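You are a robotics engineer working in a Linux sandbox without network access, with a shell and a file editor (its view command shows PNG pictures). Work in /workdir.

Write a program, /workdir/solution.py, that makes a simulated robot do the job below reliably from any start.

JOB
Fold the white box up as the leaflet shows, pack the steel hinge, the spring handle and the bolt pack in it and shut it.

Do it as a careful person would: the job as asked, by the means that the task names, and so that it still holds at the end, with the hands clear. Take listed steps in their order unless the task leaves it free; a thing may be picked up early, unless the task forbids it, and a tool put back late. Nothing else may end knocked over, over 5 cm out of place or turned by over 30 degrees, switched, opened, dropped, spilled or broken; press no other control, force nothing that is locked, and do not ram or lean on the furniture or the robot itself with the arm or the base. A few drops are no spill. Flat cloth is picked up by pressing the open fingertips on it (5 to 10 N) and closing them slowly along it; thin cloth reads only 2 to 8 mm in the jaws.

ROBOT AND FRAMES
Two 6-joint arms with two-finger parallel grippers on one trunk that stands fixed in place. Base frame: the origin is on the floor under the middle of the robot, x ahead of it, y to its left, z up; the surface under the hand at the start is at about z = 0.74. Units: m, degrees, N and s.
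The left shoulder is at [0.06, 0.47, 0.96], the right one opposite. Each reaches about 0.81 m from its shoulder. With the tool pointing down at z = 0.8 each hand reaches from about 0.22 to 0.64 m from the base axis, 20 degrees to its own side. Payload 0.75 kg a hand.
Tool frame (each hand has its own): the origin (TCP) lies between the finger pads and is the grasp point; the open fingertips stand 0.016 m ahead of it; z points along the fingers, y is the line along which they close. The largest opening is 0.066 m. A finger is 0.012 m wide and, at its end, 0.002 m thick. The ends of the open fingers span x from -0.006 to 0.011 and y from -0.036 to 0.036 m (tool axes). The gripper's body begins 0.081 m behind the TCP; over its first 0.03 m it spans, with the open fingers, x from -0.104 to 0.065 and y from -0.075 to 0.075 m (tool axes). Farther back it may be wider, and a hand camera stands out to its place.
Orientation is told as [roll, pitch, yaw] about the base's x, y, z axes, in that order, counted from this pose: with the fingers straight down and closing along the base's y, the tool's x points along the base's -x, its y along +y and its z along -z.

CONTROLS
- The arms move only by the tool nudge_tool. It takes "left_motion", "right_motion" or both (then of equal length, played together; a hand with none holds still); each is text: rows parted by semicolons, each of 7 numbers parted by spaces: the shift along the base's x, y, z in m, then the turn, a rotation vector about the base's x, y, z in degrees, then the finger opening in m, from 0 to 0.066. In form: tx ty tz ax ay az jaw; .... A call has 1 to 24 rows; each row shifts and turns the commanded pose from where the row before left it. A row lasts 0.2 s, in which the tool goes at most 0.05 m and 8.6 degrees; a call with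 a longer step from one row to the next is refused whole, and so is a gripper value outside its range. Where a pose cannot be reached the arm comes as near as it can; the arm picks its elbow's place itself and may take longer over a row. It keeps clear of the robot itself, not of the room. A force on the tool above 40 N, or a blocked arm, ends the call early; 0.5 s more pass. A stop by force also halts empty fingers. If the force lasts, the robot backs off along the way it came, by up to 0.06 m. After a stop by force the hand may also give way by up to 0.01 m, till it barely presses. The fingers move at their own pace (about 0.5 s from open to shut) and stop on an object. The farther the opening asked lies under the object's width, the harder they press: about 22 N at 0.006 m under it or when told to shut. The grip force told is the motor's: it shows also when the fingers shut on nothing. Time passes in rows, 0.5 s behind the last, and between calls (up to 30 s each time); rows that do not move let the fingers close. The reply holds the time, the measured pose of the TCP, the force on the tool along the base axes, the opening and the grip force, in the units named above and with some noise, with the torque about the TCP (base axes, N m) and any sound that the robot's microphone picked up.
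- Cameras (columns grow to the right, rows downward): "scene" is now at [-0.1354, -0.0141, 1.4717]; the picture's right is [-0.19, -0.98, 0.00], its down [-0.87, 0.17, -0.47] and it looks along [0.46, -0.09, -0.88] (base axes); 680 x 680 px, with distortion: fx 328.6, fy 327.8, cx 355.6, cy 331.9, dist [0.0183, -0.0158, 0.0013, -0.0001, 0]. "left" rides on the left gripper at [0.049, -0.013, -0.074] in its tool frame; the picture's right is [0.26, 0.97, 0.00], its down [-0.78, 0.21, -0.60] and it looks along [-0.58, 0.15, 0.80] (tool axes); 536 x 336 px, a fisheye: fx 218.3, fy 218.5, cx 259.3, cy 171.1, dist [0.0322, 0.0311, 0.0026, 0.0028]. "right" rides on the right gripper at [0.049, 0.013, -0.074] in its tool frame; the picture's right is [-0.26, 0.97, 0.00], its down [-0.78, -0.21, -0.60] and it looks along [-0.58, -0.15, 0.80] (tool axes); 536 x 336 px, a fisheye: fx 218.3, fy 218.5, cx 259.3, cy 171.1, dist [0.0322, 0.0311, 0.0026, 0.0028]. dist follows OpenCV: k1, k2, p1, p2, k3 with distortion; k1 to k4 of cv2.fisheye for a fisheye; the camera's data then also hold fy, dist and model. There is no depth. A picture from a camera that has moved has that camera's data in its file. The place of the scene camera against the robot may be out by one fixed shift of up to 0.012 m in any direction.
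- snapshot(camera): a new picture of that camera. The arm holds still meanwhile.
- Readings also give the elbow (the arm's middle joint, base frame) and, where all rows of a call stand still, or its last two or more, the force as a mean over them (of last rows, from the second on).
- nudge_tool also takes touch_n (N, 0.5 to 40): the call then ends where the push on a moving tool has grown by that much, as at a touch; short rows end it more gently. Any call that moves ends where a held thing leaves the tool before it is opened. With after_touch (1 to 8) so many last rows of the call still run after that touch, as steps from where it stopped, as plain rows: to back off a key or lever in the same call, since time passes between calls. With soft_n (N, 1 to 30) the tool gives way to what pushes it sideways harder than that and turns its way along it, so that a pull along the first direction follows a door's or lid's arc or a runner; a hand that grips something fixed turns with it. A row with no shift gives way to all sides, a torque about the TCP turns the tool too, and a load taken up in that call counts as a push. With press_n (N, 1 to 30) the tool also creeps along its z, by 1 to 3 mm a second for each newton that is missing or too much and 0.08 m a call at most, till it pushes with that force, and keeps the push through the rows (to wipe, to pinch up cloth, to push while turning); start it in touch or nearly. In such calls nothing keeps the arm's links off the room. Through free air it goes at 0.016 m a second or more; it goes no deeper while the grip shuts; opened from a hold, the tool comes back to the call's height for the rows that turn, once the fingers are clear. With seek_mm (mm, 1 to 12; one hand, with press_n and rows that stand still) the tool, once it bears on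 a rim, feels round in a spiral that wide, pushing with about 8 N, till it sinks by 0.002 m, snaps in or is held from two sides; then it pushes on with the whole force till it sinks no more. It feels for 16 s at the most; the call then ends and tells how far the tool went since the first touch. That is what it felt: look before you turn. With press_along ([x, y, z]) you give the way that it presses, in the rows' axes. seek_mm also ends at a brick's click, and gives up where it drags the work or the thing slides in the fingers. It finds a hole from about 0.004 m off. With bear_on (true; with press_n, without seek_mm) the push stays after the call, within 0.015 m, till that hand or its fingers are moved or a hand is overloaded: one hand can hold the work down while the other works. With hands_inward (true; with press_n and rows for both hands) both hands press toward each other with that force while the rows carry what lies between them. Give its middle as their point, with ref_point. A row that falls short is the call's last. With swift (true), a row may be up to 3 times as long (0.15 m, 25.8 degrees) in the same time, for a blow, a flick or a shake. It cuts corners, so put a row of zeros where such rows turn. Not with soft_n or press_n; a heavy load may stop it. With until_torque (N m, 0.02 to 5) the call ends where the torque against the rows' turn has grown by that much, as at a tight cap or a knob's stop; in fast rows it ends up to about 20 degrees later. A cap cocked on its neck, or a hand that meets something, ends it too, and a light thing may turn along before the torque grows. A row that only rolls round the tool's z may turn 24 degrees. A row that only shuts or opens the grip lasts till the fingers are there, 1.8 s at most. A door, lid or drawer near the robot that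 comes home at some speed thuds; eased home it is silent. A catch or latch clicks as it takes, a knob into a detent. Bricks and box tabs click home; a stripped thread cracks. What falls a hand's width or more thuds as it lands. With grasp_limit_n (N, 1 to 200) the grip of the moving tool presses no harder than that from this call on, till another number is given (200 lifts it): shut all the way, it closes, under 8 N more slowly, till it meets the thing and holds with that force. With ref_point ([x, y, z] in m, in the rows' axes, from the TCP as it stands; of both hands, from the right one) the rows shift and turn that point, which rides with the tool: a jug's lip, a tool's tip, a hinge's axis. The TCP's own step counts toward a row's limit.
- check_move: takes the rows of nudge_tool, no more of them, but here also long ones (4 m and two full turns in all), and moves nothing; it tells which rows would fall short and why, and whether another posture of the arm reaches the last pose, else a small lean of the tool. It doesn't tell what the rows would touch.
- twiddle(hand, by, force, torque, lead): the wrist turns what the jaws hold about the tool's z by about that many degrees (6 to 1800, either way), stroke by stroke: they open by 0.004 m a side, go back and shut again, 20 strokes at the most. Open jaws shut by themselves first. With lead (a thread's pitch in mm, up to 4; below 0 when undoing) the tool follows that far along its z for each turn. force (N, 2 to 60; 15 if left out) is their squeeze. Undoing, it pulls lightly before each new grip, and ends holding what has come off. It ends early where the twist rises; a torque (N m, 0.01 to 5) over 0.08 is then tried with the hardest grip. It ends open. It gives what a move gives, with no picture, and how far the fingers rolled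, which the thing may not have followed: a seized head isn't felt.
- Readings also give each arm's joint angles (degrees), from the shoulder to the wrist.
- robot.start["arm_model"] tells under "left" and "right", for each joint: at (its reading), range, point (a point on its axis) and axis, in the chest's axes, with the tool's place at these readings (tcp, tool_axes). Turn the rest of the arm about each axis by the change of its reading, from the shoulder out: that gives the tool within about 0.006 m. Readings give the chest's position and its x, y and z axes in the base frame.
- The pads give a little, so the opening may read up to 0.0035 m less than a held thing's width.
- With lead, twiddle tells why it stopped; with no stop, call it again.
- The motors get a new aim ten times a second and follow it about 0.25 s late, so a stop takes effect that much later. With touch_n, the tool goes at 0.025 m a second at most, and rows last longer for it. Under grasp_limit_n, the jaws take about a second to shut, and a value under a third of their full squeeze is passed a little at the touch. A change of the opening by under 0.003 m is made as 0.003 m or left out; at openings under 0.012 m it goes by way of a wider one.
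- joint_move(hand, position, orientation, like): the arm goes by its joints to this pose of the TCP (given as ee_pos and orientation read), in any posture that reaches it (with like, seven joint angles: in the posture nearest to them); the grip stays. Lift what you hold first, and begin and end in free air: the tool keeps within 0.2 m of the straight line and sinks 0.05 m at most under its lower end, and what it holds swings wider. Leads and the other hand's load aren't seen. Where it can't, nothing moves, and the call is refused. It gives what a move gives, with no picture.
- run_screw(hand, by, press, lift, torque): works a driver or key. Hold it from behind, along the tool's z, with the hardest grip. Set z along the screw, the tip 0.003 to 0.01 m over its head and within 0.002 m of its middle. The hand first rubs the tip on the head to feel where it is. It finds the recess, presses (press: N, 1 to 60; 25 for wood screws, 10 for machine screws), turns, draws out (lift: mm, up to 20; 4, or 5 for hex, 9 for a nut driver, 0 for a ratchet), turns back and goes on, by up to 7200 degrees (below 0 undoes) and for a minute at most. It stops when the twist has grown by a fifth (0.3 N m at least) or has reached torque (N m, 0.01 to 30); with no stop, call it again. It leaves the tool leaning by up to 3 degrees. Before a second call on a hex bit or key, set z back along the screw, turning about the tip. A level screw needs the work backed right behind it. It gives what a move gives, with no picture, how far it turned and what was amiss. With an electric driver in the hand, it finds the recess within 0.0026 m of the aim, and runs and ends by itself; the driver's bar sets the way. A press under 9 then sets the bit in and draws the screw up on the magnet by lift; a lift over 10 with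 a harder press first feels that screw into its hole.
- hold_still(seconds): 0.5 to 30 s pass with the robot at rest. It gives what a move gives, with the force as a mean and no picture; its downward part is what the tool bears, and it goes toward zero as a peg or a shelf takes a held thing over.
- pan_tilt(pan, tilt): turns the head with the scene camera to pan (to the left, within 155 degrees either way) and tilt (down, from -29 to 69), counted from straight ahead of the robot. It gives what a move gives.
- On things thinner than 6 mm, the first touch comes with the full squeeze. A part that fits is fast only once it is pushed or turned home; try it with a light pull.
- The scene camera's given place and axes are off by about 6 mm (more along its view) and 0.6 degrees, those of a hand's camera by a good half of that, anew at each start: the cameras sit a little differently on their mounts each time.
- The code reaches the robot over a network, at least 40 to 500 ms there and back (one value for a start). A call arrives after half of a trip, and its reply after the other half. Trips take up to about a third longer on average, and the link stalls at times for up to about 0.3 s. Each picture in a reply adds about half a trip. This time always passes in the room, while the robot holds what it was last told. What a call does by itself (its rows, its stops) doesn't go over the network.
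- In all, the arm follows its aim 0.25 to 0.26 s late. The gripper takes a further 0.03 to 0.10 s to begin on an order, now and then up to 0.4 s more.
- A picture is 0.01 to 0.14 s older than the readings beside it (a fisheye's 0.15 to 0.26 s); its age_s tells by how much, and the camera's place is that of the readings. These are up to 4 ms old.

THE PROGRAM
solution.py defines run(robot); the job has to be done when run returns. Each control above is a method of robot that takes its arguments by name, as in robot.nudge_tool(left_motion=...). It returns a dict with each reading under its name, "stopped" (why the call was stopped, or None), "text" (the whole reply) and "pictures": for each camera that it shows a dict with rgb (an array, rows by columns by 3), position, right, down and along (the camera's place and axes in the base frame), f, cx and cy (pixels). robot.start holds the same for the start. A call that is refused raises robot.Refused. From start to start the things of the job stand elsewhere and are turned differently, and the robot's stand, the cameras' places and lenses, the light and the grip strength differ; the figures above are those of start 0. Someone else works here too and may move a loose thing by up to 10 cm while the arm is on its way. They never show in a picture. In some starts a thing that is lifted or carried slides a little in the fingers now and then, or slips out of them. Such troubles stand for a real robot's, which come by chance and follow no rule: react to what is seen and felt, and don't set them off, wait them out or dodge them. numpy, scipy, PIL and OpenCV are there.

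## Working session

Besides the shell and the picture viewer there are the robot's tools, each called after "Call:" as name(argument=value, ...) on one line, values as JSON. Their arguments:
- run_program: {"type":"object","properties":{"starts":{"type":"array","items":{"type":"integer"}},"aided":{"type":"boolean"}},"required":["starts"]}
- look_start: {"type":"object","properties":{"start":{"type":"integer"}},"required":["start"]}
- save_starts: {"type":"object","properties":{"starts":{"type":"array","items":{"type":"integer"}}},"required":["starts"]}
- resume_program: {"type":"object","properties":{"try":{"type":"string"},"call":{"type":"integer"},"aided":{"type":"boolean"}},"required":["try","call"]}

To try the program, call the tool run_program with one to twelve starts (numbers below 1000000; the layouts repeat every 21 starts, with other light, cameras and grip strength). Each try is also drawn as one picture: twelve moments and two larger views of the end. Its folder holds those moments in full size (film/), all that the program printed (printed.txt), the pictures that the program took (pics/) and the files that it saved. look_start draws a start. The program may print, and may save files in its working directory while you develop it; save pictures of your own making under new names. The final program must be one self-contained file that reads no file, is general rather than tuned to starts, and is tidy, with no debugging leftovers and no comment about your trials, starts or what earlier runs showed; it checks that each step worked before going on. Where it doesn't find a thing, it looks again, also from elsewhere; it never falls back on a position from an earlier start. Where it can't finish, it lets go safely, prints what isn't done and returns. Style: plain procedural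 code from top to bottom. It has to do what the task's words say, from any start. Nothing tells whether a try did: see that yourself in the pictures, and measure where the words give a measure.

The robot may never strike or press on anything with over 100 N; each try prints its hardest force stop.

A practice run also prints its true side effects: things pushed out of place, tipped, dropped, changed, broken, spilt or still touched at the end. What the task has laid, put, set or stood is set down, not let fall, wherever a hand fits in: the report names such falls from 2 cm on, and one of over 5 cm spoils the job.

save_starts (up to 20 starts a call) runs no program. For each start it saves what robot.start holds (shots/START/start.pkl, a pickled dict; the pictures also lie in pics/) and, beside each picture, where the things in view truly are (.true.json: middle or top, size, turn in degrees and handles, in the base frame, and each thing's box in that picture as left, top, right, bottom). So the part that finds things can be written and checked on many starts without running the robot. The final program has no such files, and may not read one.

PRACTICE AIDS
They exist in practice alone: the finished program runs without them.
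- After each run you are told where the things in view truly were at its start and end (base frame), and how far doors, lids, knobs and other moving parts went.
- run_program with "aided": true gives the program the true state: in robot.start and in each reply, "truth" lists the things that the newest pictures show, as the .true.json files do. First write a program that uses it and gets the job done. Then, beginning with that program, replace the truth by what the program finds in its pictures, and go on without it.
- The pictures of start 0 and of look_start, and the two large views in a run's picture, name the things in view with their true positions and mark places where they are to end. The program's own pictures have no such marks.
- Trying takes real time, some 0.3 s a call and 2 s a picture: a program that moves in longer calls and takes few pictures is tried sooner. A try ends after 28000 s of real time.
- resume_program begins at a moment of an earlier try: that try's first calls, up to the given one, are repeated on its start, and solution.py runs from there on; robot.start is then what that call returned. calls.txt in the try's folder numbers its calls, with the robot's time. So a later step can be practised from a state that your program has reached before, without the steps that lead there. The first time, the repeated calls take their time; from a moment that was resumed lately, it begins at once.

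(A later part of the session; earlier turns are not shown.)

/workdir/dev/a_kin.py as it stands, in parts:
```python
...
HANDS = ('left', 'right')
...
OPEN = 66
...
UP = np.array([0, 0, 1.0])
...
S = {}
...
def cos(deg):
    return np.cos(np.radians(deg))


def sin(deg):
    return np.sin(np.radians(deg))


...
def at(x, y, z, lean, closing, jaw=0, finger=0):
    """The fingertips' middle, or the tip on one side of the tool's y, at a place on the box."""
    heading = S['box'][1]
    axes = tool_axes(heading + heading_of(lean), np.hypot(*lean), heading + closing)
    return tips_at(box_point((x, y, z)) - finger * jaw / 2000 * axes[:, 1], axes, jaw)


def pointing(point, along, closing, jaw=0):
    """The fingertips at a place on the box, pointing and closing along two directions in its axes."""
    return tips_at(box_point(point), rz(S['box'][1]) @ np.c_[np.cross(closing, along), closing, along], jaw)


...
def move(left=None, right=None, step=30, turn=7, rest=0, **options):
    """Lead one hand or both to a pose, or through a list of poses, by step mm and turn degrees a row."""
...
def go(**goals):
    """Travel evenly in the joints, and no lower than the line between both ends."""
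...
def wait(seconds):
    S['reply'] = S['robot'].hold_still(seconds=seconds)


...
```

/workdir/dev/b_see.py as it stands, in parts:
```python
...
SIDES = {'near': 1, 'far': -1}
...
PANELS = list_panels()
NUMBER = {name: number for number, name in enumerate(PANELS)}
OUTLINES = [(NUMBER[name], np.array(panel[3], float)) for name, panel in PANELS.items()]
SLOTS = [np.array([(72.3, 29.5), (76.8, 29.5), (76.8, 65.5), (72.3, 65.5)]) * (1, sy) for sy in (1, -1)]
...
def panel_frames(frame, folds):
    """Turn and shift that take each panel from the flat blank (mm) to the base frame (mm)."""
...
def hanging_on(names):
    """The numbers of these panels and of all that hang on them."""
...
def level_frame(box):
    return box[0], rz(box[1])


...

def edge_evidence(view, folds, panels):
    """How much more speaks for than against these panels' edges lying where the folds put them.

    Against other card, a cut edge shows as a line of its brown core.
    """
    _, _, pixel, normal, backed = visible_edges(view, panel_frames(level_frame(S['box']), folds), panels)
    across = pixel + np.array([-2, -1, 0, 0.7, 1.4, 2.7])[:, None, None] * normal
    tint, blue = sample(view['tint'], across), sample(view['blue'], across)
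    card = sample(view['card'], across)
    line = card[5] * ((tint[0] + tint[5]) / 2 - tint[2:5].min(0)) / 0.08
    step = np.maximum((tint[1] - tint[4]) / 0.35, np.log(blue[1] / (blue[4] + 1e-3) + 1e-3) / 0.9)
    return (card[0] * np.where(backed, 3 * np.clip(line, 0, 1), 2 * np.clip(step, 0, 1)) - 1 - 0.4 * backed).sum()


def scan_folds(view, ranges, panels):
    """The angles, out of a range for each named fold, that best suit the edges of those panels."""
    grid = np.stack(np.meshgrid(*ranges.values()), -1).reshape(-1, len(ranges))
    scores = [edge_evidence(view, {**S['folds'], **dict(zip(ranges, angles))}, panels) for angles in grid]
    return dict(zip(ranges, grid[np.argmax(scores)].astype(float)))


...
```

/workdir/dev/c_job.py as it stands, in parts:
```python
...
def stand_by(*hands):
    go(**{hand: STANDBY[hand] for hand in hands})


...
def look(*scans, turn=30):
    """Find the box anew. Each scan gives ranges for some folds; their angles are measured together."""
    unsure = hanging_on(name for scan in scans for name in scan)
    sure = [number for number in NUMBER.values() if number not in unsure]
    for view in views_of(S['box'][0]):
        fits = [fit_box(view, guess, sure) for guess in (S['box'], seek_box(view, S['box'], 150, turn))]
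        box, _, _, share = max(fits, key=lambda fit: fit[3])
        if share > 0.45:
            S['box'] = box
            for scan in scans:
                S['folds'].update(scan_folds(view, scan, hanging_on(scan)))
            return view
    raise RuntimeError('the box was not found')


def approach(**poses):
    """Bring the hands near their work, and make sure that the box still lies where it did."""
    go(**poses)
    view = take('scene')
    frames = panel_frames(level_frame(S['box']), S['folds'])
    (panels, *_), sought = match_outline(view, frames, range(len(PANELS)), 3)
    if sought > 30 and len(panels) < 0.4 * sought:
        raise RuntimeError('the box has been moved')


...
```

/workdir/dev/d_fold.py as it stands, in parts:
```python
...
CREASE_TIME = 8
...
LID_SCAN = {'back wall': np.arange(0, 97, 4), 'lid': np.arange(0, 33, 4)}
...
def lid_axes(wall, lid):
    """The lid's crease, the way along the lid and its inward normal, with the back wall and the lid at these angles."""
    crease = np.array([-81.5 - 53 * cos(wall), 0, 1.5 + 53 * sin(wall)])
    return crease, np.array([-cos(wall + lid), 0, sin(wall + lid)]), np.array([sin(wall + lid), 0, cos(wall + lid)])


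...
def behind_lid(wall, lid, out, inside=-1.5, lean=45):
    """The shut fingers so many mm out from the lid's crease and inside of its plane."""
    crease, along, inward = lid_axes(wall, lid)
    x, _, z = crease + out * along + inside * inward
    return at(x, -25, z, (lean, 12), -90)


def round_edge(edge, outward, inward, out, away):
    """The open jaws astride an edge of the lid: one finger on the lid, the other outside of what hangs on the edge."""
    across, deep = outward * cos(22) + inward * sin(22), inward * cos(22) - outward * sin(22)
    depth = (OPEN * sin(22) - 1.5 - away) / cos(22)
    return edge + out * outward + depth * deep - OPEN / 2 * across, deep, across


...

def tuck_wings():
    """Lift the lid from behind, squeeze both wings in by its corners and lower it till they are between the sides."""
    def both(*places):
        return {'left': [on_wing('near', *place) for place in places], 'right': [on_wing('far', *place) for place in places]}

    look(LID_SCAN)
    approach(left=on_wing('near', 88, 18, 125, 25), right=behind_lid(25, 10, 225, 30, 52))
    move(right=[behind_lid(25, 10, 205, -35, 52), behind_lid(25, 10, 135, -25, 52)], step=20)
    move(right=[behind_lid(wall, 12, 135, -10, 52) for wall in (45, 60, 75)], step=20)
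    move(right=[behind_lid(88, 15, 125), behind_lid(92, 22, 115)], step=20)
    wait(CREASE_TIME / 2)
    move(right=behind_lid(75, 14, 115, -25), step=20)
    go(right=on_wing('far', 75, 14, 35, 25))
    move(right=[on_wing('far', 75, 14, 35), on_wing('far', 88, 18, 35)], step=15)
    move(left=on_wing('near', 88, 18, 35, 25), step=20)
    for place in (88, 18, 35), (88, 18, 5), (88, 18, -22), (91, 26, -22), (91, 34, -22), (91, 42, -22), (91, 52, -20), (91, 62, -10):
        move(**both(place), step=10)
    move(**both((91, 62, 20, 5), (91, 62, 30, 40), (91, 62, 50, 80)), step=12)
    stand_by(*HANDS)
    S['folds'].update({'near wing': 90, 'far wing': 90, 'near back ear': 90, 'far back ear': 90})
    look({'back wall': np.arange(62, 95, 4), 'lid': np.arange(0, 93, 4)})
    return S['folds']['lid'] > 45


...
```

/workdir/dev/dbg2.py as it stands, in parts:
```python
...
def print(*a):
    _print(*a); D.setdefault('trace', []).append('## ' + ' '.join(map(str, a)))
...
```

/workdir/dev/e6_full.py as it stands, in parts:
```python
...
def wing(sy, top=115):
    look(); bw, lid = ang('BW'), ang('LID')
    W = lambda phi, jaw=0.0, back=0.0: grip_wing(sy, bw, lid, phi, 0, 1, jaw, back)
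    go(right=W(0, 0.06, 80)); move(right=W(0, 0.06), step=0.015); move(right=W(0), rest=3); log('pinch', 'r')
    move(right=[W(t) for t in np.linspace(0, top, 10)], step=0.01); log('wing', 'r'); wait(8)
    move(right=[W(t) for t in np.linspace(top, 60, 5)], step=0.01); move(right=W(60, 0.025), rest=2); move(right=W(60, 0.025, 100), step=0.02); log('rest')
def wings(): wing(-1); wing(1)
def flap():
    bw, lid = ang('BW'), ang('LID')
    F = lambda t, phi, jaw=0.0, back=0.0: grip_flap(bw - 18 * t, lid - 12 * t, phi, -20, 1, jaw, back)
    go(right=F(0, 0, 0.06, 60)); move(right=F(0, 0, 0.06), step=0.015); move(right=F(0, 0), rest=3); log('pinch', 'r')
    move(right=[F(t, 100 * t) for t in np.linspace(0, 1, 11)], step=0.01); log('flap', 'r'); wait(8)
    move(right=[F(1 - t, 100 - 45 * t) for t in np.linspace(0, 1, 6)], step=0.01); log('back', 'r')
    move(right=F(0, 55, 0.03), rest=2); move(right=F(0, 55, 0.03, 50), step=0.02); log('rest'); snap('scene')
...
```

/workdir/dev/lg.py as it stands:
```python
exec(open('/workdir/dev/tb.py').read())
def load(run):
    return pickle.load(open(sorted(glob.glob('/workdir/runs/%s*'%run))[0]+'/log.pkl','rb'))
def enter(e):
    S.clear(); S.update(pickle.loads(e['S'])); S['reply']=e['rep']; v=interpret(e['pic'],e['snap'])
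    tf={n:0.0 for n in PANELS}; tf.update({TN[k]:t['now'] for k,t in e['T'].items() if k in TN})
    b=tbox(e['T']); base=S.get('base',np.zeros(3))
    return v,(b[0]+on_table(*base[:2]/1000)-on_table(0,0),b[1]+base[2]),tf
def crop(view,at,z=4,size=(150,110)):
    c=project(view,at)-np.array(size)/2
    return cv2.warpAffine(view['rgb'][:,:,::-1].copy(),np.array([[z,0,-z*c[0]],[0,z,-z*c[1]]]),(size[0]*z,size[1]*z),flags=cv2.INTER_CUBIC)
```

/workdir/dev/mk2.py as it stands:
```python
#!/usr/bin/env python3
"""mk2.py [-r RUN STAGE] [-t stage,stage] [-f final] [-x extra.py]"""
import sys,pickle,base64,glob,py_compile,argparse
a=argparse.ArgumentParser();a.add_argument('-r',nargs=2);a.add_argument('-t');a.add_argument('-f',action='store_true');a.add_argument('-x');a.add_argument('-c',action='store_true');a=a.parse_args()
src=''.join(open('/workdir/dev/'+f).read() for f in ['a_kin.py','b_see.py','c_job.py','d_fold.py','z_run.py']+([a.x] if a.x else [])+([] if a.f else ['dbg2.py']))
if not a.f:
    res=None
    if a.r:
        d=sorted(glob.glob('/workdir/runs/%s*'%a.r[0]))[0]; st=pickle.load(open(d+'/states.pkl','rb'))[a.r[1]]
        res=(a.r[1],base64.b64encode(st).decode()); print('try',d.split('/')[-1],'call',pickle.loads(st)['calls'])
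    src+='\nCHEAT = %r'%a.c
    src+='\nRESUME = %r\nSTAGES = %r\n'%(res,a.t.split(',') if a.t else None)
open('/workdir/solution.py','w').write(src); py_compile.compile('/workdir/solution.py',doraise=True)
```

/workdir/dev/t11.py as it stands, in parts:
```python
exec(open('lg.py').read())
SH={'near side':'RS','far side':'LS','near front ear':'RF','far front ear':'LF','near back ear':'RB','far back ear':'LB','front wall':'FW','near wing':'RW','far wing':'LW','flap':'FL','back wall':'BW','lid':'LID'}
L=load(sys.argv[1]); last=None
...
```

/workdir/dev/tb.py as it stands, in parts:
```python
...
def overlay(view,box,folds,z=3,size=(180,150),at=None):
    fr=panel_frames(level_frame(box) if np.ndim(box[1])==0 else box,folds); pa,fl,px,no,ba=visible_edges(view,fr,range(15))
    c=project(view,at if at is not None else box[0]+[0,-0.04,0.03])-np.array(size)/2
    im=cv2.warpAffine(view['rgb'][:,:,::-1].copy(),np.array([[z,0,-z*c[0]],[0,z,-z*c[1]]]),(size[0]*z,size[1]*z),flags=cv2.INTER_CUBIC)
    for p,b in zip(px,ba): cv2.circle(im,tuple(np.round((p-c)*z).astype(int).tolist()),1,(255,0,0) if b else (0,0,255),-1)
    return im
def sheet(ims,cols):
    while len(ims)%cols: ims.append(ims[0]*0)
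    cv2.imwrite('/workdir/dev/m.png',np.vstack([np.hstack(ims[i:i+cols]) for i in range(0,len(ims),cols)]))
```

```bash
cd /workdir/dev; cat > t19.py <<'E'
exec(open('lg.py').read())
L=load('057')
for e in L:
    if e['n']<410 or e['n'] in (423,445) or e['snap']!='scene': continue
    v,b,tf=enter(e); S['box']=b; S['folds'].update({k:x for k,x in tf.items() if k in ('back wall','lid','flap','near wing','far wing')})
    print(e['n'],e['snap'],{k:round(tf[k]) for k in ('back wall','lid','flap','near wing','far wing')})
    for n in ('near wing','far wing','flap'):
        t=time.time();print('   ',n,[round(edge_evidence(v,{**S['folds'],n:a},range(15))) for a in range(20,101,10)],(time.time()-t)/9)
E
python3 t19.py; cat t11.py
```

```text
413 scene {'back wall': 90, 'lid': 61, 'flap': 54, 'near wing': 87, 'far wing': 87}
    near wing [129, 129, 130, 130, 131, 128, 133, 133, 133] 0.0031358136071099173
    far wing [81, 84, 102, 131, 132, 132, 132, 133, 134] 0.003177589840359158
    flap [77, 80, 92, 131, 111, 87, 82, 80, 51] 0.0039247141944037545
435 scene {'back wall': 86, 'lid': 74, 'flap': 70, 'near wing': 87, 'far wing': 87}
    near wing [135, 135, 137, 142, 143, 144, 146, 146, 146] 0.003346999486287435
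    far wing [86, 91, 103, 145, 145, 145, 146, 146, 147] 0.0031337738037109375
    flap [90, 90, 93, 95, 105, 146, 113, 76, 74] 0.003221750259399414
450 scene {'back wall': 88, 'lid': 87, 'flap': 43, 'near wing': 88, 'far wing': 88}
    near wing [124, 124, 125, 126, 138, 157, 162, 162, 162] 0.0033762984805636937
    far wing [89, 90, 105, 162, 161, 161, 162, 162, 163] 0.0033628145853678384
    flap [111, 120, 162, 138, 72, 90, 89, 89, 89] 0.0033898353576660156
exec(open('lg.py').read())
SH={'near side':'RS','far side':'LS','near front ear':'RF','far front ear':'LF','near back ear':'RB','far back ear':'LB','front wall':'FW','near wing':'RW','far wing':'LW','flap':'FL','back wall':'BW','lid':'LID'}
L=load(sys.argv[1]); last=None
for e in L:
    if e['snap']!='scene' or e['n']>int(sys.argv[2]) or e['step'] in('first_survey','clear_the_way','tow','second_survey'): continue
    v,b,tf=enter(e)
    if np.linalg.norm(reading('right')[0]-STANDBY['right'][0])>0.03: continue
    key=tuple(round(x/3) for x in tf.values())
    if key==last: continue
    last=key; S['box']=b; S['folds']=tf; o='%d '%e['n']
    late=tf['front wall']>80
    for n in SH:
        if late!=(n in('near wing','far wing','flap','back wall','lid')) and n!='front wall': continue
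        r=np.arange(0,121,4); sc=np.array([edge_evidence(v,{**tf,n:a},hanging_on([n])) for a in r]); k=sc.argmax()
        o+=' %s %.0f/%.0f(%.0f)'%(SH[n],r[k],tf[n],sc[k]-sc[np.abs(r-r[k])>20].max())
    print(o)
```

```bash
cd /workdir/dev; python3 t11.py 054 340; sed 's/hanging_on(\[n\])/range(15)/' t11.py > t11b.py; python3 t11b.py 054 340
```

```text
117  RS 4/0(50) LS 0/0(26) RF 0/0(11) LF 4/0(13) RB 0/0(0) LB 0/0(22) FW 0/0(50)
133  RS 4/-1(70) LS 64/66(31) RF 0/0(11) LF 0/0(16) RB 4/0(3) LB 0/-0(20) FW 0/0(45)
160  RS 80/83(97) LS 80/82(71) RF 0/-1(27) LF 0/-1(12) RB 0/-1(29) LB 0/-1(20) FW 0/0(43)
194  RS 84/83(46) LS 80/82(32) RF 84/83(11) LF 88/86(10) RB 0/-1(20) LB 0/-1(16) FW 0/0(52)
219  RS 84/83(40) LS 80/82(40) RF 84/83(11) LF 88/86(9) RB 84/85(16) LB 84/84(20) FW 0/-0(51)
252  FW 88/90(57) RW 16/0(6) LW 0/0(3) FL 4/0(14) BW 0/0(110) LID 0/-0(72)
289  FW 88/90(57) RW 4/0(4) LW 4/0(2) FL 8/0(22) BW 0/0(113) LID 0/-0(76)
305  FW 88/90(11) RW 0/0(1) LW 0/0(8) FL 16/1(22) BW 32/43(66) LID 12/27(110)
324  FW 88/90(13) RW 60/59(23) LW 60/61(19) FL 0/-12(6) BW 40/40(167) LID 12/10(96)
337  FW 88/90(58) RW 24/59(17) LW 120/61(15) FL 44/54(5) BW 24/40(167) LID 120/10(39)
117  RS 4/0(50) LS 0/0(26) RF 0/0(12) LF 4/0(24) RB 0/0(0) LB 0/0(30) FW 0/0(53)
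133  RS 4/-1(71) LS 64/66(32) RF 0/0(12) LF 0/0(15) RB 0/0(3) LB 0/-0(21) FW 0/0(53)
160  RS 80/83(97) LS 80/82(76) RF 0/-1(26) LF 0/-1(12) RB 0/-1(29) LB 0/-1(22) FW 0/0(56)
194  RS 84/83(47) LS 80/82(34) RF 84/83(11) LF 88/86(12) RB 0/-1(20) LB 0/-1(16) FW 0/0(62)
219  RS 84/83(42) LS 80/82(42) RF 84/83(11) LF 88/86(13) RB 84/85(16) LB 84/84(23) FW 0/-0(65)
252  FW 88/90(62) RW 16/0(6) LW 0/0(3) FL 4/0(14) BW 0/0(110) LID 0/-0(72)
289  FW 88/90(60) RW 4/0(4) LW 4/0(2) FL 8/0(22) BW 0/0(113) LID 0/-0(76)
305  FW 92/90(13) RW 0/0(20) LW 0/0(10) FL 16/1(34) BW 32/43(79) LID 12/27(124)
324  FW 92/90(13) RW 60/59(23) LW 60/61(19) FL 0/-12(8) BW 40/40(210) LID 12/10(141)
337  FW 88/90(61) RW 20/59(36) LW 120/61(23) FL 40/54(2) BW 24/40(176) LID 0/10(21)
```

```bash
cd /workdir/dev; python3 - <<'E'
s=open('b_see.py').read()
s=s.replace('''def edge_evidence(view, folds, panels):
    """How much more speaks for than against these panels' edges lying where the folds put them.''','''def edge_evidence(view, folds):
    """How much more speaks for than against the box's edges lying where these folds put them.''')
s=s.replace("panel_frames(level_frame(S['box']), folds), panels)","panel_frames(level_frame(S['box']), folds), ALL_PANELS)")
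s=s.replace('''def scan_folds(view, ranges, panels):
    """The angles, out of a range for each named fold, that best suit the edges of those panels."""''','''def scan_folds(view, ranges):
    """The angles, out of a range for each named fold, that best suit the view."""''')
s=s.replace("**dict(zip(ranges, angles))}, panels)","**dict(zip(ranges, angles))})")
s=s.replace("range(len(PANELS))","ALL_PANELS")
s=s.replace("OUTLINES = [(NUMBER","ALL_PANELS = range(len(PANELS))\nOUTLINES = [(NUMBER")
open('b_see.py','w').write(s)
s=open('c_job.py').read()
s=s.replace("scan_folds(view, scan, hanging_on(scan))","scan_folds(view, scan)").replace("range(len(PANELS))","ALL_PANELS")
open('c_job.py','w').write(s)
s=open('d_fold.py').read()
a=s.index("def round_edge"); 
s=s[:a]+'''def round_edge(edge, outward, inward, out, away, tilt=22):
    """The open jaws astride an edge of the lid: one finger on the lid, the other outside of what hangs on the edge."""
    across, deep = outward * cos(tilt) + inward * sin(tilt), inward * cos(tilt) - outward * sin(tilt)
    depth = (OPEN * sin(tilt) - 1.5 - away) / cos(tilt)
    return edge + out * outward + depth * deep - OPEN / 2 * across, deep, across


def on_wing(side, wall, lid, out, away=0):
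    crease, along, inward = lid_axes(wall, lid)
    sy = SIDES[side]
    slant = min(68, 186 - wall - lid) if side == 'near' else 126 - wall - lid
    edge = crease + (105 + 5 * sy) * along + (0, 82.5 * sy, 0)
    point, deep, across = round_edge(edge, np.array([0, sy, 0]), inward, out, away)
    return pointing(point - 6 * sin(slant) * deep, cos(slant) * deep - sin(slant) * along, across, OPEN)


def on_flap(lid, out, away=0, tilt=22):
    crease, along, inward = lid_axes(90, lid)
    point, deep, across = round_edge(crease + 153 * along + (0, 10, 0), along, inward, out, away, tilt)
    return pointing(point, cos(15) * deep - (0, sin(15), 0), across, OPEN)


def look_at_lid():
    """Measure the lid over the tray, its flap and its wings. Gives the lid's slope and the flap's tip."""
    look({'back wall': (90, 86, 80, 70, 60, 50, 40), 'lid': np.arange(0, 97, 6)},
         {'back wall': (90, 86), 'lid': np.arange(54, 97, 3), 'flap': (94, 72, 64, 56, 48, 40, 30)} if False else {},
         *({side + ' wing': (90, 40, 25)} for side in SIDES))


def tuck_wings():
    """Lift the lid from behind, squeeze both wings in by its corners and lower it till they are between the sides."""
    def both(*places):
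        return {'left': [on_wing('near', *place) for place in places], 'right': [on_wing('far', *place) for place in places]}

    look(LID_SCAN)
    approach(left=on_wing('near', 88, 18, 125, 25), right=behind_lid(25, 10, 225, 30, 52))
    move(right=[behind_lid(25, 10, 205, -35, 52), behind_lid(25, 10, 135, -25, 52)], step=20)
    move(right=[behind_lid(wall, 12, 135, -10, 52) for wall in (45, 60, 75)], step=20)
    move(right=[behind_lid(88, 15, 125), behind_lid(92, 22, 115)], step=20)
    wait(CREASE_TIME / 2)
    move(right=behind_lid(75, 14, 115, -25), step=20)
    go(right=on_wing('far', 75, 14, 35, 25))
    move(right=[on_wing('far', 75, 14, 35), on_wing('far', 88, 18, 35)], step=15)
    move(left=on_wing('near', 88, 18, 35, 25), step=20)
    for place in (88, 18, 35), (88, 18, 5), (88, 18, -22), (91, 26, -22), (91, 34, -22), (91, 42, -22), (91, 52, -20), (91, 62, -10):
        move(**both(place), step=10)
    move(**both((91, 62, 20, 5), (91, 62, 30, 40), (91, 62, 50, 80)), step=12)
    stand_by(*HANDS)
    S['folds'].update({'near wing': 90, 'far wing': 90, 'near back ear': 90, 'far back ear': 90})
    look({'back wall': np.arange(62, 95, 4), 'lid': np.arange(0, 93, 4)})
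    return S['folds']['lid'] > 45


SHUT_SCAN = {'back wall': (90, 86), 'lid': np.arange(51, 97, 3), 'flap': (94, 72, 64, 56, 48, 40, 30)}


def tuck_flap():
    """Squeeze the flap in by the lid's front edge and lower it behind the front wall; the other hand backs the box."""
    def backing(x, z=22):
        return at(x, -10, z, (30, 15), -90)

    approach(left=on_flap(60, 42, 50), right=backing(-125, 70))
    move(left=on_flap(60, 42, 14), right=[backing(-110), backing(-88)], step=12)
    for *place, x in ((60, 42, 2, 22, -86), (61, 22, 0, 22, -82), (62, 0, 0, 22, -78), (64, -14, 0, 22, -74), (70, -16, 0, 22, -74),
                      (77, -16, 0, 22, -74), (84, -12, 0, 22, -76), (88, -8, 0, 15, -78), (91, -2, 0, 7, -82), (93, 0, 0, -3, -88)):
        move(left=on_flap(*place), right=backing(x), step=8, turn=4)
    move(left=[on_flap(90, 0, 40, -3), on_flap(90, 0, 80, -3)], right=[backing(-120, 60), backing(-150, 120)], step=12)
    stand_by(*HANDS)
    look(SHUT_SCAN)
    return S['folds']['lid'] > 74 and S['folds']['flap'] > 90


def press_lid():
    def finger(z):
        return at(45, 0, z, (-10, -15), 0)

    approach(left=finger(110))
    move(left=[finger(80), finger(55)], step=8)
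    wait(CREASE_TIME)
    move(left=finger(120), step=15)
    stand_by('left')
    look(SHUT_SCAN, *({side + ' wing': (90, 40, 25)} for side in SIDES))
    return S['folds']['back wall'] + S['folds']['lid'] > 174 and min(S['folds'][name] for name in ('flap', 'near wing', 'far wing')) >= 90

'''
a=s.index("def look_at_lid"); b=s.index("def tuck_wings"); s=s[:a]+s[b:]
open('d_fold.py','w').write(s)
E
./mk2.py -c -r 057 tuck_flap
```

```text
try 057_start5 call 421
```

Call:
resume_program(try="057_start5", call=421, aided=true)

```text
start 5: the program ran to its end; ended at 911 s after 60 calls; force stops 0; side effects: none; picture: runs/058_start5/film.png
truly, at the start (base frame, m): white box middle [0.398, -0.147, 0.742], turned 136.0 degrees; steel hinge middle [0.549, 0.127, 0.749], turned -122.0 degrees; white box inside top [0.397, -0.148, 0.743], turned 136.0 degrees; spring handle middle [0.584, 0.012, 0.752], turned -151.0 degrees; bolt pack middle [0.63, -0.174, 0.75], turned -111.0 degrees; white box left back ear middle [0.404, -0.303, 0.741], turned to 0.0 degrees (shut 90.0, open 0.0); white box left side middle [0.479, -0.226, 0.742], turned to 0.0 degrees (shut 90.0, open 0.0); white box back wall middle [0.322, -0.225, 0.741], turned to 0.0 degrees (shut 90.0, open 0.0); white box left lid wing middle [0.322, -0.372, 0.741], turned to 0.0 degrees (shut 90.0, open 0.0); leaflet middle [0.504, -0.495, 0.873], turned -136.0 degrees; white box lid middle [0.251, -0.298, 0.741], turned to 0.0 degrees (shut 90.0, open 0.0); white box right front ear middle [0.392, 0.009, 0.742], turned to -0.0 degrees (shut 90.0, open 0.0); white box right side middle [0.317, -0.068, 0.742], turned to -0.0 degrees (shut 90.0, open 0.0); white box left front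 ear middle [0.554, -0.149, 0.742], turned to -0.0 degrees (shut 90.0, open 0.0); white box right back ear middle [0.242, -0.145, 0.741], turned to 0.0 degrees (shut 90.0, open 0.0); white box front wall middle [0.474, -0.07, 0.742], turned to -0.0 degrees (shut 90.0, open 0.0)
truly, at the end (base frame, m): white box middle [0.394, 0.049, 0.741], turned 164.0 degrees; bolt pack middle [0.371, 0.073, 0.753], turned -98.0 degrees; white box lid flap middle [0.41, 0.105, 0.86], turned to 73.3 degrees (shut 90.0, open 0.0); leaflet middle [0.504, -0.495, 0.873], turned -136.0 degrees; white box wall top middle [0.416, 0.124, 0.795], turned to 81.9 degrees (shut 90.0, open 0.0); white box right lid wing middle [0.312, 0.063, 0.819], turned to 86.8 degrees (shut 90.0, open 0.0); white box front wall middle [0.417, 0.127, 0.768], turned to 89.5 degrees (shut 90.0, open 0.0); white box inner wall middle [0.415, 0.121, 0.769], turned to 97.2 degrees (shut 90.0, open 0.0); white box right side middle [0.31, 0.072, 0.768], turned to 88.8 degrees (shut 90.0, open 0.0); white box lid middle [0.388, 0.027, 0.835], turned to 64.4 degrees (shut 90.0, open 0.0); white box left lid wing middle [0.472, 0.018, 0.819], turned to 86.8 degrees (shut 90.0, open 0.0); white box right back ear middle [0.317, -0.011, 0.769], turned to 89.1 degrees (shut 90.0, open 0.0); white box left side middle [0.478, 0.025, 0.768], turned to 88.8 degrees (shut 90.0, open 0.0); white box back wall middle [0.371, -0.033, 0.768], turned to 83.7 degrees (shut 90.0, open 0.0)
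truly, parts that move: white box left back ear turns from 90 (shut) to 0 (open) degrees: 0 at the start, 0 to 90 on the way, 89.1 at the end; white box left side turns from 90 (shut) to 0 (open) degrees: 0 at the start, 0 to 88.8 on the way, 88.8 at the end; white box back wall turns from 90 (shut) to 0 (open) degrees: 0 at the start, 0 to 90.5 on the way, 83.7 at the end; white box left lid wing turns from 90 (shut) to 0 (open) degrees: 0 at the start, 0 to 104.1 on the way, 86.8 at the end; white box lid turns from 90 (shut) to 0 (open) degrees: 0 at the start, 0 to 84.4 on the way, 64.4 at the end; white box right front ear turns from 90 (shut) to 0 (open) degrees: -0 at the start, -0 to 89.6 on the way, 89.6 at the end; white box right side turns from 90 (shut) to 0 (open) degrees: -0 at the start, -0 to 88.8 on the way, 88.8 at the end; white box left front ear turns from 90 (shut) to 0 (open) degrees: -0 at the start, -0 to -0 on the way, -0 at the end
== tuck_flap 421
437 look s -2,-0,-1 BW~86 LID~63 FL~72 | s298 n262 a76 RS89 LS89 RF90 RB89 LB89 FW90 WT82 IW97 BW84 LID65 LW87 RW87 FL72
It did not yet work to tuck_flap.
457 look s -0,-0,-1 BW~86 LID~60 FL~72 | s305 n252 a75 RS89 LS89 RF90 RB89 LB89 FW90 WT82 IW97 BW84 LID64 LW87 RW87 FL73
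It did not yet work to tuck_flap.
477 look s -0,-0,0 BW~86 LID~60 FL~72 | s313 n244 a74 RS89 LS89 RF90 RB89 LB89 FW90 WT82 IW97 BW84 LID64 LW87 RW87 FL73
It did not yet work to tuck_flap.
FAILED tuck_flap
end 481 s313 n244 a74 RS89 LS89 RF90 RB89 LB89 FW90 WT82 IW97 BW84 LID64 LW87 RW87 FL73
```

```bash
cd /workdir/dev; sed 's/RS89.*IW97//' ../runs/058_start5/trace.txt | cut -c1-200
```

```text
## == tuck_flap 421
422   s290 n272 a76 LS89 RB90 LB90 FW90 WT82 IW97 BW90 LID61 LW87 RW87 FL54 | l 51,9,178 e 0,-1,2 F 5,4,-1 j66 | r -126,-11,69 e -1,-1,-1 F -3,1,2 j0
424   s290 n272 a76 LS89 RB90 LB90 FW90 WT82 IW97 BW90 LID61 LW87 RW87 FL54 | l 54,10,141 e -2,0,3 F -1,-0,2 j66 | r -91,-8,21 e -3,2,-1 F -5,4,2 j0
425   s291 n272 a76 LS89 RF90 RB90 LB90 FW90 WT82 IW97 BW90 LID57 LW87 RW87 FL54 | l 55,9,129 e -3,-1,4 F -1,1,4 j66 | r -90,-10,19 e -3,0,-3 F -6,4,2 j0
426   s291 n272 a76 LS89 RF90 RB90 LB90 FW90 WT82 IW97 BW90 LID59 LW87 RW87 FL65 | l 43,7,116 e 1,-3,5 F 6,5,2 j66 | r -88,-11,17 e -6,-1,-5 F -8,4,2 j0
427   s294 n272 a76 LS89 RF90 RB90 LB90 FW90 WT82 IW97 BW88 LID63 LW87 RW87 FL101 | l 30,2,103 e 6,-8,5 F 9,6,4 j66 | r -87,-14,16 e -8,-4,-6 F -10,4,2 j0
428   s296 n271 a76 LS89 RF90 RB89 LB89 FW90 WT82 IW97 BW84 LID68 LW87 RW87 FL122 | l 22,-1,96 e 9,-11,8 F 9,5,7 j66 | r -86,-16,14 e -11,-5,-8 F -12,4,0 j0
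429   s297 n272 a76 LS89 RF90 RB89 LB89 FW90 WT82 IW97 BW85 LID72 LW87 RW87 FL123 | l 25,-2,86 e 11,-12,9 F 1,-4,4 j66 | r -86,-16,14 e -11,-6,-8 F -13,4,2 j0
430   s297 n272 a76 LS89 RF90 RB89 LB89 FW90 WT82 IW97 BW86 LID78 LW87 RW87 FL123 | l 28,-2,73 e 13,-12,8 F 4,-2,4 j66 | r -86,-16,14 e -11,-6,-8 F -12,3,2 j0
431   s297 n272 a76  BW87 LID84 LW87 RW88 FL123 | l 31,-3,60 e 10,-12,6 F 0,-6,-0 j66 | r -85,-13,13 e -9,-3,-9 F 1,-4,-4 j0
432   s297 n272 a76  BW87 LID83 LW88 RW88 FL123 | l 31,-2,62 e 3,-12,11 F 6,3,6 j66 | r -85,-12,17 e -7,-2,-5 F 3,-4,-3 j0
433   s296 n271 a76  BW86 LID79 LW87 RW87 FL123 | l 30,-2,70 e -6,-12,19 F 3,2,9 j66 | r -86,-11,18 e -3,-1,-3 F 5,-5,-4 j0
434   s296 n271 a76  BW86 LID74 LW87 RW87 FL123 | l 26,-2,82 e -11,-12,30 F 7,7,19 j66 | r -89,-7,19 e -1,3,-3 F 5,-3,-3 j0
435   s298 n262 a76  BW84 LID65 LW87 RW87 FL72 | l 33,8,140 e -1,-2,2 F -1,-1,-3 j66 | r -151,-7,119 e -1,3,-1 F 5,-4,-3 j0
436   s298 n262 a76  BW84 LID65 LW87 RW87 FL72 | l 266,158,228 e -1,-0,8 F -2,-5,0 j66 | r -414,-5,243 e -0,2,3 F 3,-3,0 j66
## 437 look s -2,-0,-1 BW~86 LID~63 FL~72 | s298 n262 a76  BW84 LID65 LW87 RW87 FL72
## It did not yet work to tuck_flap.
439   s298 n262 a76  BW84 LID65 LW87 RW87 FL72 | l 254,155,224 e 0,-2,4 F 1,-0,2 j66
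441   s298 n262 a76  BW84 LID65 LW87 RW87 FL72 | r -424,-16,238 e -0,2,-2 F 0,0,2 j66
442   s298 n262 a76  BW84 LID65 LW87 RW87 FL72 | l 50,9,179 e -1,-1,3 F 4,4,-1 j66 | r -125,-11,69 e -0,-1,-1 F -4,2,2 j0
444   s298 n262 a76  BW84 LID65 LW87 RW87 FL72 | l 54,9,139 e -2,-1,1 F 0,-1,3 j66 | r -91,-10,19 e -3,-0,-3 F -6,3,2 j0
445   s299 n261 a76  BW84 LID65 LW87 RW87 FL72 | l 55,8,128 e -3,-1,3 F -1,-1,3 j66 | r -90,-12,19 e -4,-2,-3 F -6,3,2 j0
446   s303 n259 a76  BW84 LID65 LW87 RW87 FL72 | l 39,8,113 e -2,-2,3 F 4,4,0 j66 | r -85,-13,18 e -3,-2,-4 F -6,3,2 j0
447   s303 n259 a75  BW84 LID66 LW87 RW87 FL108 | l 26,4,102 e 2,-6,4 F 7,6,3 j66 | r -85,-13,16 e -7,-3,-6 F -8,3,1 j0
448   s303 n260 a75  BW84 LID67 LW87 RW87 FL123 | l 22,0,96 e 9,-9,8 F 12,9,9 j66 | r -85,-15,13 e -10,-5,-9 F -12,4,2 j0
449   s304 n262 a75  BW85 LID72 LW87 RW87 FL123 | l 26,-2,86 e 12,-12,8 F 3,-2,5 j66 | r -85,-16,13 e -10,-6,-9 F -12,4,1 j0
450   s305 n262 a75  BW86 LID78 LW87 RW87 FL123 | l 30,-2,73 e 14,-12,7 F 4,-1,5 j66 | r -84,-16,13 e -10,-6,-9 F -12,4,2 j0
451   s305 n262 a75  BW87 LID84 LW87 RW88 FL123 | l 32,-3,60 e 12,-12,6 F 2,-6,1 j66 | r -84,-11,12 e -8,-2,-10 F 3,-4,-4 j0
452   s305 n262 a75  BW87 LID83 LW87 RW88 FL123 | l 32,-3,62 e 4,-12,11 F 7,5,8 j66 | r -84,-11,14 e -6,-1,-8 F 2,-3,-4 j0
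453   s305 n262 a75  BW86 LID80 LW87 RW87 FL123 | l 31,-2,69 e -5,-12,19 F 6,4,15 j66 | r -85,-11,18 e -3,-1,-3 F 4,-4,-4 j0
454   s304 n263 a75  BW86 LID74 LW87 RW87 FL123 | l 27,-3,81 e -11,-12,30 F 8,8,21 j66 | r -89,-8,19 e -1,2,-3 F 5,-4,-3 j0
455   s305 n252 a75  BW84 LID64 LW87 RW87 FL73 | l 34,9,140 e 0,-1,2 F -0,-1,-4 j66 | r -151,-10,118 e -1,0,-2 F 5,-4,-2 j0
456   s305 n252 a75  BW84 LID64 LW87 RW87 FL73 | l 252,158,225 e -1,1,5 F -2,-4,-0 j66 | r -424,-17,243 e -0,2,3 F 1,-3,2 j66
## 457 look s -0,-0,-1 BW~86 LID~60 FL~72 | s305 n252 a75  BW84 LID64 LW87 RW87 FL73
## It did not yet work to tuck_flap.
459   s305 n252 a75  BW84 LID64 LW87 RW87 FL73 | l 240,156,222 e 0,-0,2 F -0,1,1 j66
461   s305 n252 a75  BW84 LID64 LW87 RW87 FL73 | r -436,-27,239 e -0,2,-1 F 1,-0,3 j66
462   s305 n252 a75  BW84 LID64 LW87 RW87 FL73 | l 50,8,179 e -0,-2,3 F 4,5,0 j66 | r -127,-11,67 e -2,-1,-3 F -4,2,1 j0
464   s306 n252 a75  BW84 LID64 LW87 RW87 FL73 | l 54,9,139 e -2,-0,1 F -2,0,2 j66 | r -92,-10,18 e -4,-0,-4 F -8,3,2 j0
465   s307 n252 a75  BW84 LID65 LW87 RW87 FL73 | l 55,9,127 e -2,-1,2 F 0,-0,4 j66 | r -90,-11,18 e -4,-2,-4 F -7,3,2 j0
466   s310 n250 a75  BW85 LID65 LW87 RW87 FL73 | l 39,8,112 e -3,-1,2 F 5,5,0 j66 | r -87,-13,17 e -4,-3,-5 F -7,2,3 j0
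467   s310 n250 a74  BW84 LID67 LW87 RW87 FL104 | l 28,4,102 e 4,-6,4 F 7,7,4 j66 | r -86,-14,15 e -8,-4,-6 F -10,3,2 j0
468   s312 n251 a74  BW84 LID68 LW87 RW87 FL122 | l 23,-0,95 e 11,-10,7 F 13,8,9 j66 | r -85,-15,13 e -11,-5,-9 F -13,4,2 j0
469   s313 n252 a74  BW85 LID73 LW87 RW87 FL122 | l 27,-3,85 e 14,-13,8 F 3,-3,4 j66 | r -85,-15,13 e -11,-5,-8 F -13,4,1 j0
470   s313 n252 a74  BW86 LID79 LW87 RW87 FL122 | l 31,-3,72 e 15,-13,6 F 4,-5,4 j66 | r -85,-15,13 e -10,-5,-8 F -11,4,1 j0
471   s313 n253 a74  BW87 LID84 LW87 RW88 FL122 | l 32,-3,59 e 12,-12,5 F 2,-6,1 j66 | r -85,-11,12 e -9,-1,-10 F 3,-4,-4 j0
472   s313 n253 a74  BW87 LID84 LW87 RW88 FL122 | l 32,-2,61 e 4,-12,10 F 6,3,8 j66 | r -85,-11,15 e -7,-1,-7 F 3,-3,-4 j0
473   s313 n253 a74  BW86 LID80 LW88 RW88 FL123 | l 31,-3,68 e -5,-12,18 F 7,6,16 j66 | r -86,-11,17 e -4,-1,-5 F 4,-4,-4 j0
474   s312 n254 a74 TILT1  BW86 LID76 LW87 RW87 FL123 | l 26,-3,80 e -11,-12,29 F 8,10,23 j66 | r -90,-8,18 e -2,2,-4 F 6,-3,-4 j0
475   s313 n244 a74  BW84 LID64 LW87 RW87 FL73 | l 32,9,140 e -2,-1,2 F -1,-2,-4 j66 | r -153,-8,118 e -3,1,-2 F 5,-4,-3 j0
476   s313 n244 a74  BW84 LID64 LW87 RW87 FL73 | l 238,157,226 e -1,1,6 F -2,-5,0 j66 | r -437,-27,244 e -2,1,4 F 2,-3,1 j66
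## 477 look s -0,-0,0 BW~86 LID~60 FL~72 | s313 n244 a74  BW84 LID64 LW87 RW87 FL73
## It did not yet work to tuck_flap.
479   s313 n244 a74  BW84 LID64 LW87 RW87 FL73 | l 225,152,223 e -2,-2,3 F 0,0,1 j66
481   s313 n244 a74  BW84 LID64 LW87 RW87 FL73 | r -449,-34,239 e -2,0,-1 F 0,-0,2 j66
## FAILED tuck_flap
## end 481 s313 n244 a74  BW84 LID64 LW87 RW87 FL73
```

```bash
cd /workdir/dev; python3 - <<'E'
s=open('d_fold.py').read()
a=s.index("def round_edge"); b=s.index("def tuck_wings")
s=s[:a]+'''def on_wing(side, wall, lid, out, away=0):
    """The open jaws astride the lid's side edge: one finger behind the lid, the other so many mm outside the wing."""
    crease, along, inward = lid_axes(wall, lid)
    sy = SIDES[side]
    outward, slant = np.array([0, sy, 0]), min(68, 186 - wall - lid) if side == 'near' else 126 - wall - lid
    across, deep = outward * cos(22) + inward * sin(22), inward * cos(22) - outward * sin(22)
    depth = (OPEN * sin(22) - 1.5 - away) / cos(22) - 6 * sin(slant)
    point = crease + (105 + 5 * sy) * along + (82.5 + out) * outward + depth * deep - OPEN / 2 * across
    return pointing(point, cos(slant) * deep - sin(slant) * along, across, OPEN)


def on_flap(lid, out, jaw, depth, away=0):
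    """One fingertip on the lid so many mm from its crease, the other at that depth outside the flap."""
    crease, along, inward = lid_axes(90, lid)
    tilt = np.degrees(np.arcsin(depth / jaw))
    across, deep = along * cos(tilt) + inward * sin(tilt), inward * cos(tilt) - along * sin(tilt)
    point = crease + (0, 10, 0) + out * along - (1.5 + away) * inward + jaw / 2 * across
    return pointing(point, cos(15) * deep - (0, sin(15), 0), across, jaw)


'''+s[b:]
a=s.index("    approach(left=on_flap(60, 42, 50)"); b=s.index("    stand_by(*HANDS)\n    look(SHUT_SCAN)")
s=s[:a]+'''    approach(left=on_flap(60, 130, OPEN, 24, 50), right=backing(-125, 70))
    move(left=on_flap(60, 126, OPEN, 24, 12), right=[backing(-110), backing(-88)], step=12)
    for *place, x in ((60, 124, OPEN, 24, -86), (61, 116, 52, 23, -82), (62, 108, 40, 22, -78), (64, 99, 38, 21, -75),
                      (70, 99, 38, 21, -75), (77, 99, 38, 21, -75), (84, 100, 38, 21, -76), (85, 103, OPEN, 17, -88)):
        move(left=on_flap(*place), right=backing(x), step=8, turn=5, rest=1)
    move(left=on_flap(88, 106, OPEN, 8), right=backing(-120, 60), step=12, turn=4)
    move(left=on_flap(88, 120, OPEN, 8, 70), right=backing(-150, 120), step=15)
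'''+s[b:]
open('d_fold.py','w').write(s)
E
./mk2.py -c -r 057 tuck_flap; sed -i 's/for _ in range(3):\n        try/XX/' ../solution.py
```

```text
try 057_start5 call 421
```

Call:
resume_program(try="057_start5", call=421, aided=true)

```text
start 5: the program ran to its end; ended at 865 s after 22 calls; force stops 0; side effects: none; picture: runs/059_start5/film.png
truly, at the start (base frame, m): white box middle [0.398, -0.147, 0.742], turned 136.0 degrees; steel hinge middle [0.549, 0.127, 0.749], turned -122.0 degrees; white box inside top [0.397, -0.148, 0.743], turned 136.0 degrees; spring handle middle [0.584, 0.012, 0.752], turned -151.0 degrees; bolt pack middle [0.63, -0.174, 0.75], turned -111.0 degrees; white box left back ear middle [0.404, -0.303, 0.741], turned to 0.0 degrees (shut 90.0, open 0.0); white box left side middle [0.479, -0.226, 0.742], turned to 0.0 degrees (shut 90.0, open 0.0); white box back wall middle [0.322, -0.225, 0.741], turned to 0.0 degrees (shut 90.0, open 0.0); white box left lid wing middle [0.322, -0.372, 0.741], turned to 0.0 degrees (shut 90.0, open 0.0); leaflet middle [0.504, -0.495, 0.873], turned -136.0 degrees; white box lid middle [0.251, -0.298, 0.741], turned to 0.0 degrees (shut 90.0, open 0.0); white box right front ear middle [0.392, 0.009, 0.742], turned to -0.0 degrees (shut 90.0, open 0.0); white box right side middle [0.317, -0.068, 0.742], turned to -0.0 degrees (shut 90.0, open 0.0); white box left front ear middle [0.554, -0.149, 0.742], turned to -0.0 degrees (shut 90.0, open 0.0); white box right back ear middle [0.242, -0.145, 0.741], turned to 0.0 degrees (shut 90.0, open 0.0); white box front wall middle [0.474, -0.07, 0.742], turned to -0.0 degrees (shut 90.0, open 0.0)
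truly, at the end (base frame, m): white box middle [0.4, 0.021, 0.741], turned 167.0 degrees; steel hinge middle [0.439, 0.036, 0.752], turned -104.0 degrees; white box inside top [0.4, 0.019, 0.743], turned 167.0 degrees; spring handle middle [0.405, -0.018, 0.755], turned 167.0 degrees; bolt pack middle [0.376, 0.045, 0.753], turned -96.0 degrees; leaflet middle [0.504, -0.495, 0.873], turned -136.0 degrees; white box wall top middle [0.418, 0.097, 0.795], turned to 82.0 degrees (shut 90.0, open 0.0); white box front wall middle [0.419, 0.1, 0.768], turned to 89.5 degrees (shut 90.0, open 0.0); white box lid flap middle [0.417, 0.09, 0.773], turned to 89.5 degrees (shut 90.0, open 0.0); white box inner wall middle [0.418, 0.093, 0.769], turned to 97.1 degrees (shut 90.0, open 0.0); white box right lid wing middle [0.319, 0.038, 0.774], turned to 87.9 degrees (shut 90.0, open 0.0); white box right side middle [0.316, 0.041, 0.768], turned to 89.2 degrees (shut 90.0, open 0.0); white box lid middle [0.399, 0.015, 0.795], turned to 90.6 degrees (shut 90.0, open 0.0); white box left lid wing middle [0.48, -0.001, 0.774], turned to 87.9 degrees (shut 90.0, open 0.0); white box back wall middle [0.381, -0.059, 0.768], turned to 89.3 degrees (shut 90.0, open 0.0); white box left side middle [0.485, 0.0, 0.768], turned to 89.2 degrees (shut 90.0, open 0.0)
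truly, parts that move: white box left back ear turns from 90 (shut) to 0 (open) degrees: 0 at the start, 0 to 0 on the way, 0 at the end; white box left side turns from 90 (shut) to 0 (open) degrees: 0 at the start, 0 to 89.2 on the way, 89.2 at the end; white box back wall turns from 90 (shut) to 0 (open) degrees: 0 at the start, 0 to 90.5 on the way, 89.3 at the end; white box left lid wing turns from 90 (shut) to 0 (open) degrees: 0 at the start, 0 to 87.9 on the way, 87.9 at the end; white box lid turns from 90 (shut) to 0 (open) degrees: 0 at the start, 0 to 90.6 on the way, 90.6 at the end; white box right front ear turns from 90 (shut) to 0 (open) degrees: -0 at the start, -0 to -0 on the way, -0 at the end; white box right side turns from 90 (shut) to 0 (open) degrees: -0 at the start, -0 to 89.2 on the way, 89.2 at the end; white box left front ear turns from 90 (shut) to 0 (open) degrees: -0 at the start, -0 to -0 on the way, -0 at the end
== tuck_flap 421
436 look s 2,-1,0 BW~86 LID~87 FL~64(BAD) | s298 n268 a77 RS89 LS89 FW90 WT82 IW97 BW90 LID84 LW88 RW88 FL95
== press_lid 436
443 look s 0,-0,-1 BW~86 LID~93 FL~94 RW~90 LW~90 | s298 n268 a77 RS89 LS89 FW90 WT82 IW97 BW89 LID91 LW88 RW88 FL90
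end 443 s298 n268 a77 RS89 LS89 FW90 WT82 IW97 BW89 LID91 LW88 RW88 FL90
```

```bash
cd /workdir/dev; sed 's/[RL]S8.*IW97//' ../runs/059_start5/trace.txt | cut -c1-200 | head -22
```

```text
## == tuck_flap 421
422   s290 n272 a76  BW90 LID61 LW87 RW87 FL54 | l 39,9,171 e 1,-1,2 F 5,4,-1 j66 | r -127,-11,68 e -2,-1,-1 F -4,2,2 j0
424   s290 n272 a76  BW90 LID61 LW87 RW87 FL54 | l 52,9,138 e -1,-1,4 F -6,-6,-1 j66 | r -91,-9,21 e -3,1,-1 F -5,4,2 j0
425   s290 n272 a76  BW90 LID58 LW87 RW87 FL54 | l 55,9,128 e -3,-1,5 F -1,0,2 j66 | r -90,-10,18 e -4,0,-4 F -6,4,2 j0
426   s292 n271 a76  BW90 LID59 LW87 RW87 FL68 | l 46,8,118 e 1,-2,4 F -5,-6,-0 j52 | r -88,-12,18 e -6,-2,-4 F -8,4,2 j0
427   s296 n272 a75  BW85 LID68 LW87 RW87 FL99 | l 40,4,109 e 7,-6,4 F -1,-5,1 j41 | r -88,-13,15 e -9,-3,-7 F -10,3,3 j0
428   s297 n272 a76  BW85 LID69 LW87 RW87 FL124 | l 36,1,102 e 10,-9,5 F 4,1,6 j39 | r -86,-15,15 e -10,-5,-7 F -12,4,0 j0
429   s297 n272 a76  BW86 LID73 LW87 RW87 FL126 | l 39,-0,91 e 10,-10,6 F 0,-5,2 j39 | r -85,-15,15 e -10,-5,-7 F -12,5,2 j0
430   s297 n272 a76  BW86 LID79 LW87 RW87 FL127 | l 43,0,78 e 10,-10,6 F 2,-4,1 j39 | r -85,-15,15 e -10,-5,-7 F -11,3,2 j0
431   s297 n272 a76  BW87 LID85 LW88 RW88 FL128 | l 44,-1,61 e 10,-10,4 F 5,1,5 j39 | r -85,-15,15 e -9,-5,-7 F -1,-3,-2 j0
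432   s298 n268 a77  BW88 LID83 LW88 RW88 FL93 | l 49,8,66 e -4,-2,6 F 3,3,3 j66 | r -89,-8,19 e -1,2,-3 F 5,-4,-4 j0
433   s298 n268 a77  BW90 LID84 LW88 RW88 FL95 | l 53,7,64 e -5,-2,7 F 3,3,3 j66 | r -121,-8,59 e -1,2,-1 F 5,-3,-4 j0
434   s298 n268 a77  BW90 LID84 LW88 RW88 FL95 | l 65,10,130 e -3,0,3 F -1,-1,-4 j66 | r -151,-9,119 e -1,1,-1 F 5,-4,-3 j0
435   s298 n268 a77  BW90 LID84 LW88 RW88 FL95 | l 266,158,228 e -1,0,8 F -2,-4,-0 j66 | r -415,-5,244 e -1,2,4 F 2,-2,1 j66
## 436 look s 2,-1,0 BW~86 LID~87 FL~64(BAD) | s298 n268 a77  BW90 LID84 LW88 RW88 FL95
## == press_lid 436
437   s298 n268 a77  BW90 LID84 LW88 RW88 FL95 | l 43,-2,113 e -2,-2,3 F 4,4,1 j0
439   s298 n268 a77  BW89 LID90 LW88 RW88 FL90 | l 45,-2,59 e -0,-2,4 F 0,-1,4 j0
441   s298 n268 a77  BW89 LID91 LW88 RW88 FL90 | l 44,-1,124 e -1,-1,4 F -1,-1,-4 j0
442   s298 n268 a77  BW89 LID91 LW88 RW88 FL90 | l 260,152,227 e 0,-2,7 F -2,-3,0 j66
## 443 look s 0,-0,-1 BW~86 LID~93 FL~94 RW~90 LW~90 | s298 n268 a77  BW89 LID91 LW88 RW88 FL90
## end 443 s298 n268 a77  BW89 LID91 LW88 RW88 FL90
```

```bash
cd /workdir/dev; cat > t19.py <<'E'
exec(open('lg.py').read())
ims=[]
for run,ns in (('059',(436,443)),('057',(435,450))):
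  for e in load(run):
    if e['n'] not in ns: continue
    v,b,tf=enter(e); S['box']=b; S['folds'].update({k:x for k,x in tf.items() if k in ('back wall','lid','flap','near wing','far wing')})
    print(e['n'],e['snap'],{k:round(tf[k]) for k in ('back wall','lid','flap','near wing','far wing')})
    print('   flap',[round(edge_evidence(v,{**S['folds'],'flap':a})) for a in (30,40,48,56,64,72,80,94)])
    tot=tf['back wall']+tf['lid']
    print('   bw',[round(edge_evidence(v,{**S['folds'],'back wall':a,'lid':tot-a})) for a in (82,84,86,88,90,92)])
    ims.append(overlay(v,b,S['folds'],7,(100,90),b[0]+0.04*UP))
sheet(ims,2)
E
python3 t19.py
```

```text
436 scene {'back wall': 90, 'lid': 84, 'flap': 95, 'near wing': 88, 'far wing': 88}
   flap [85, 87, 89, 96, 115, 139, 136, 136]
   bw [117, 130, 148, 151, 136, 134]
443 scene {'back wall': 89, 'lid': 91, 'flap': 90, 'near wing': 88, 'far wing': 88}
   flap [80, 83, 89, 156, 142, 142, 142, 142]
   bw [124, 136, 157, 158, 141, 139]
435 scene {'back wall': 86, 'lid': 74, 'flap': 70, 'near wing': 87, 'far wing': 87}
   flap [90, 93, 95, 98, 129, 142, 113, 74]
   bw [110, 123, 147, 136, 107, 85]
450 scene {'back wall': 88, 'lid': 87, 'flap': 43, 'near wing': 88, 'far wing': 88}
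   flap [120, 162, 146, 109, 90, 89, 89, 89]
   bw [90, 116, 160, 161, 141, 127]
```

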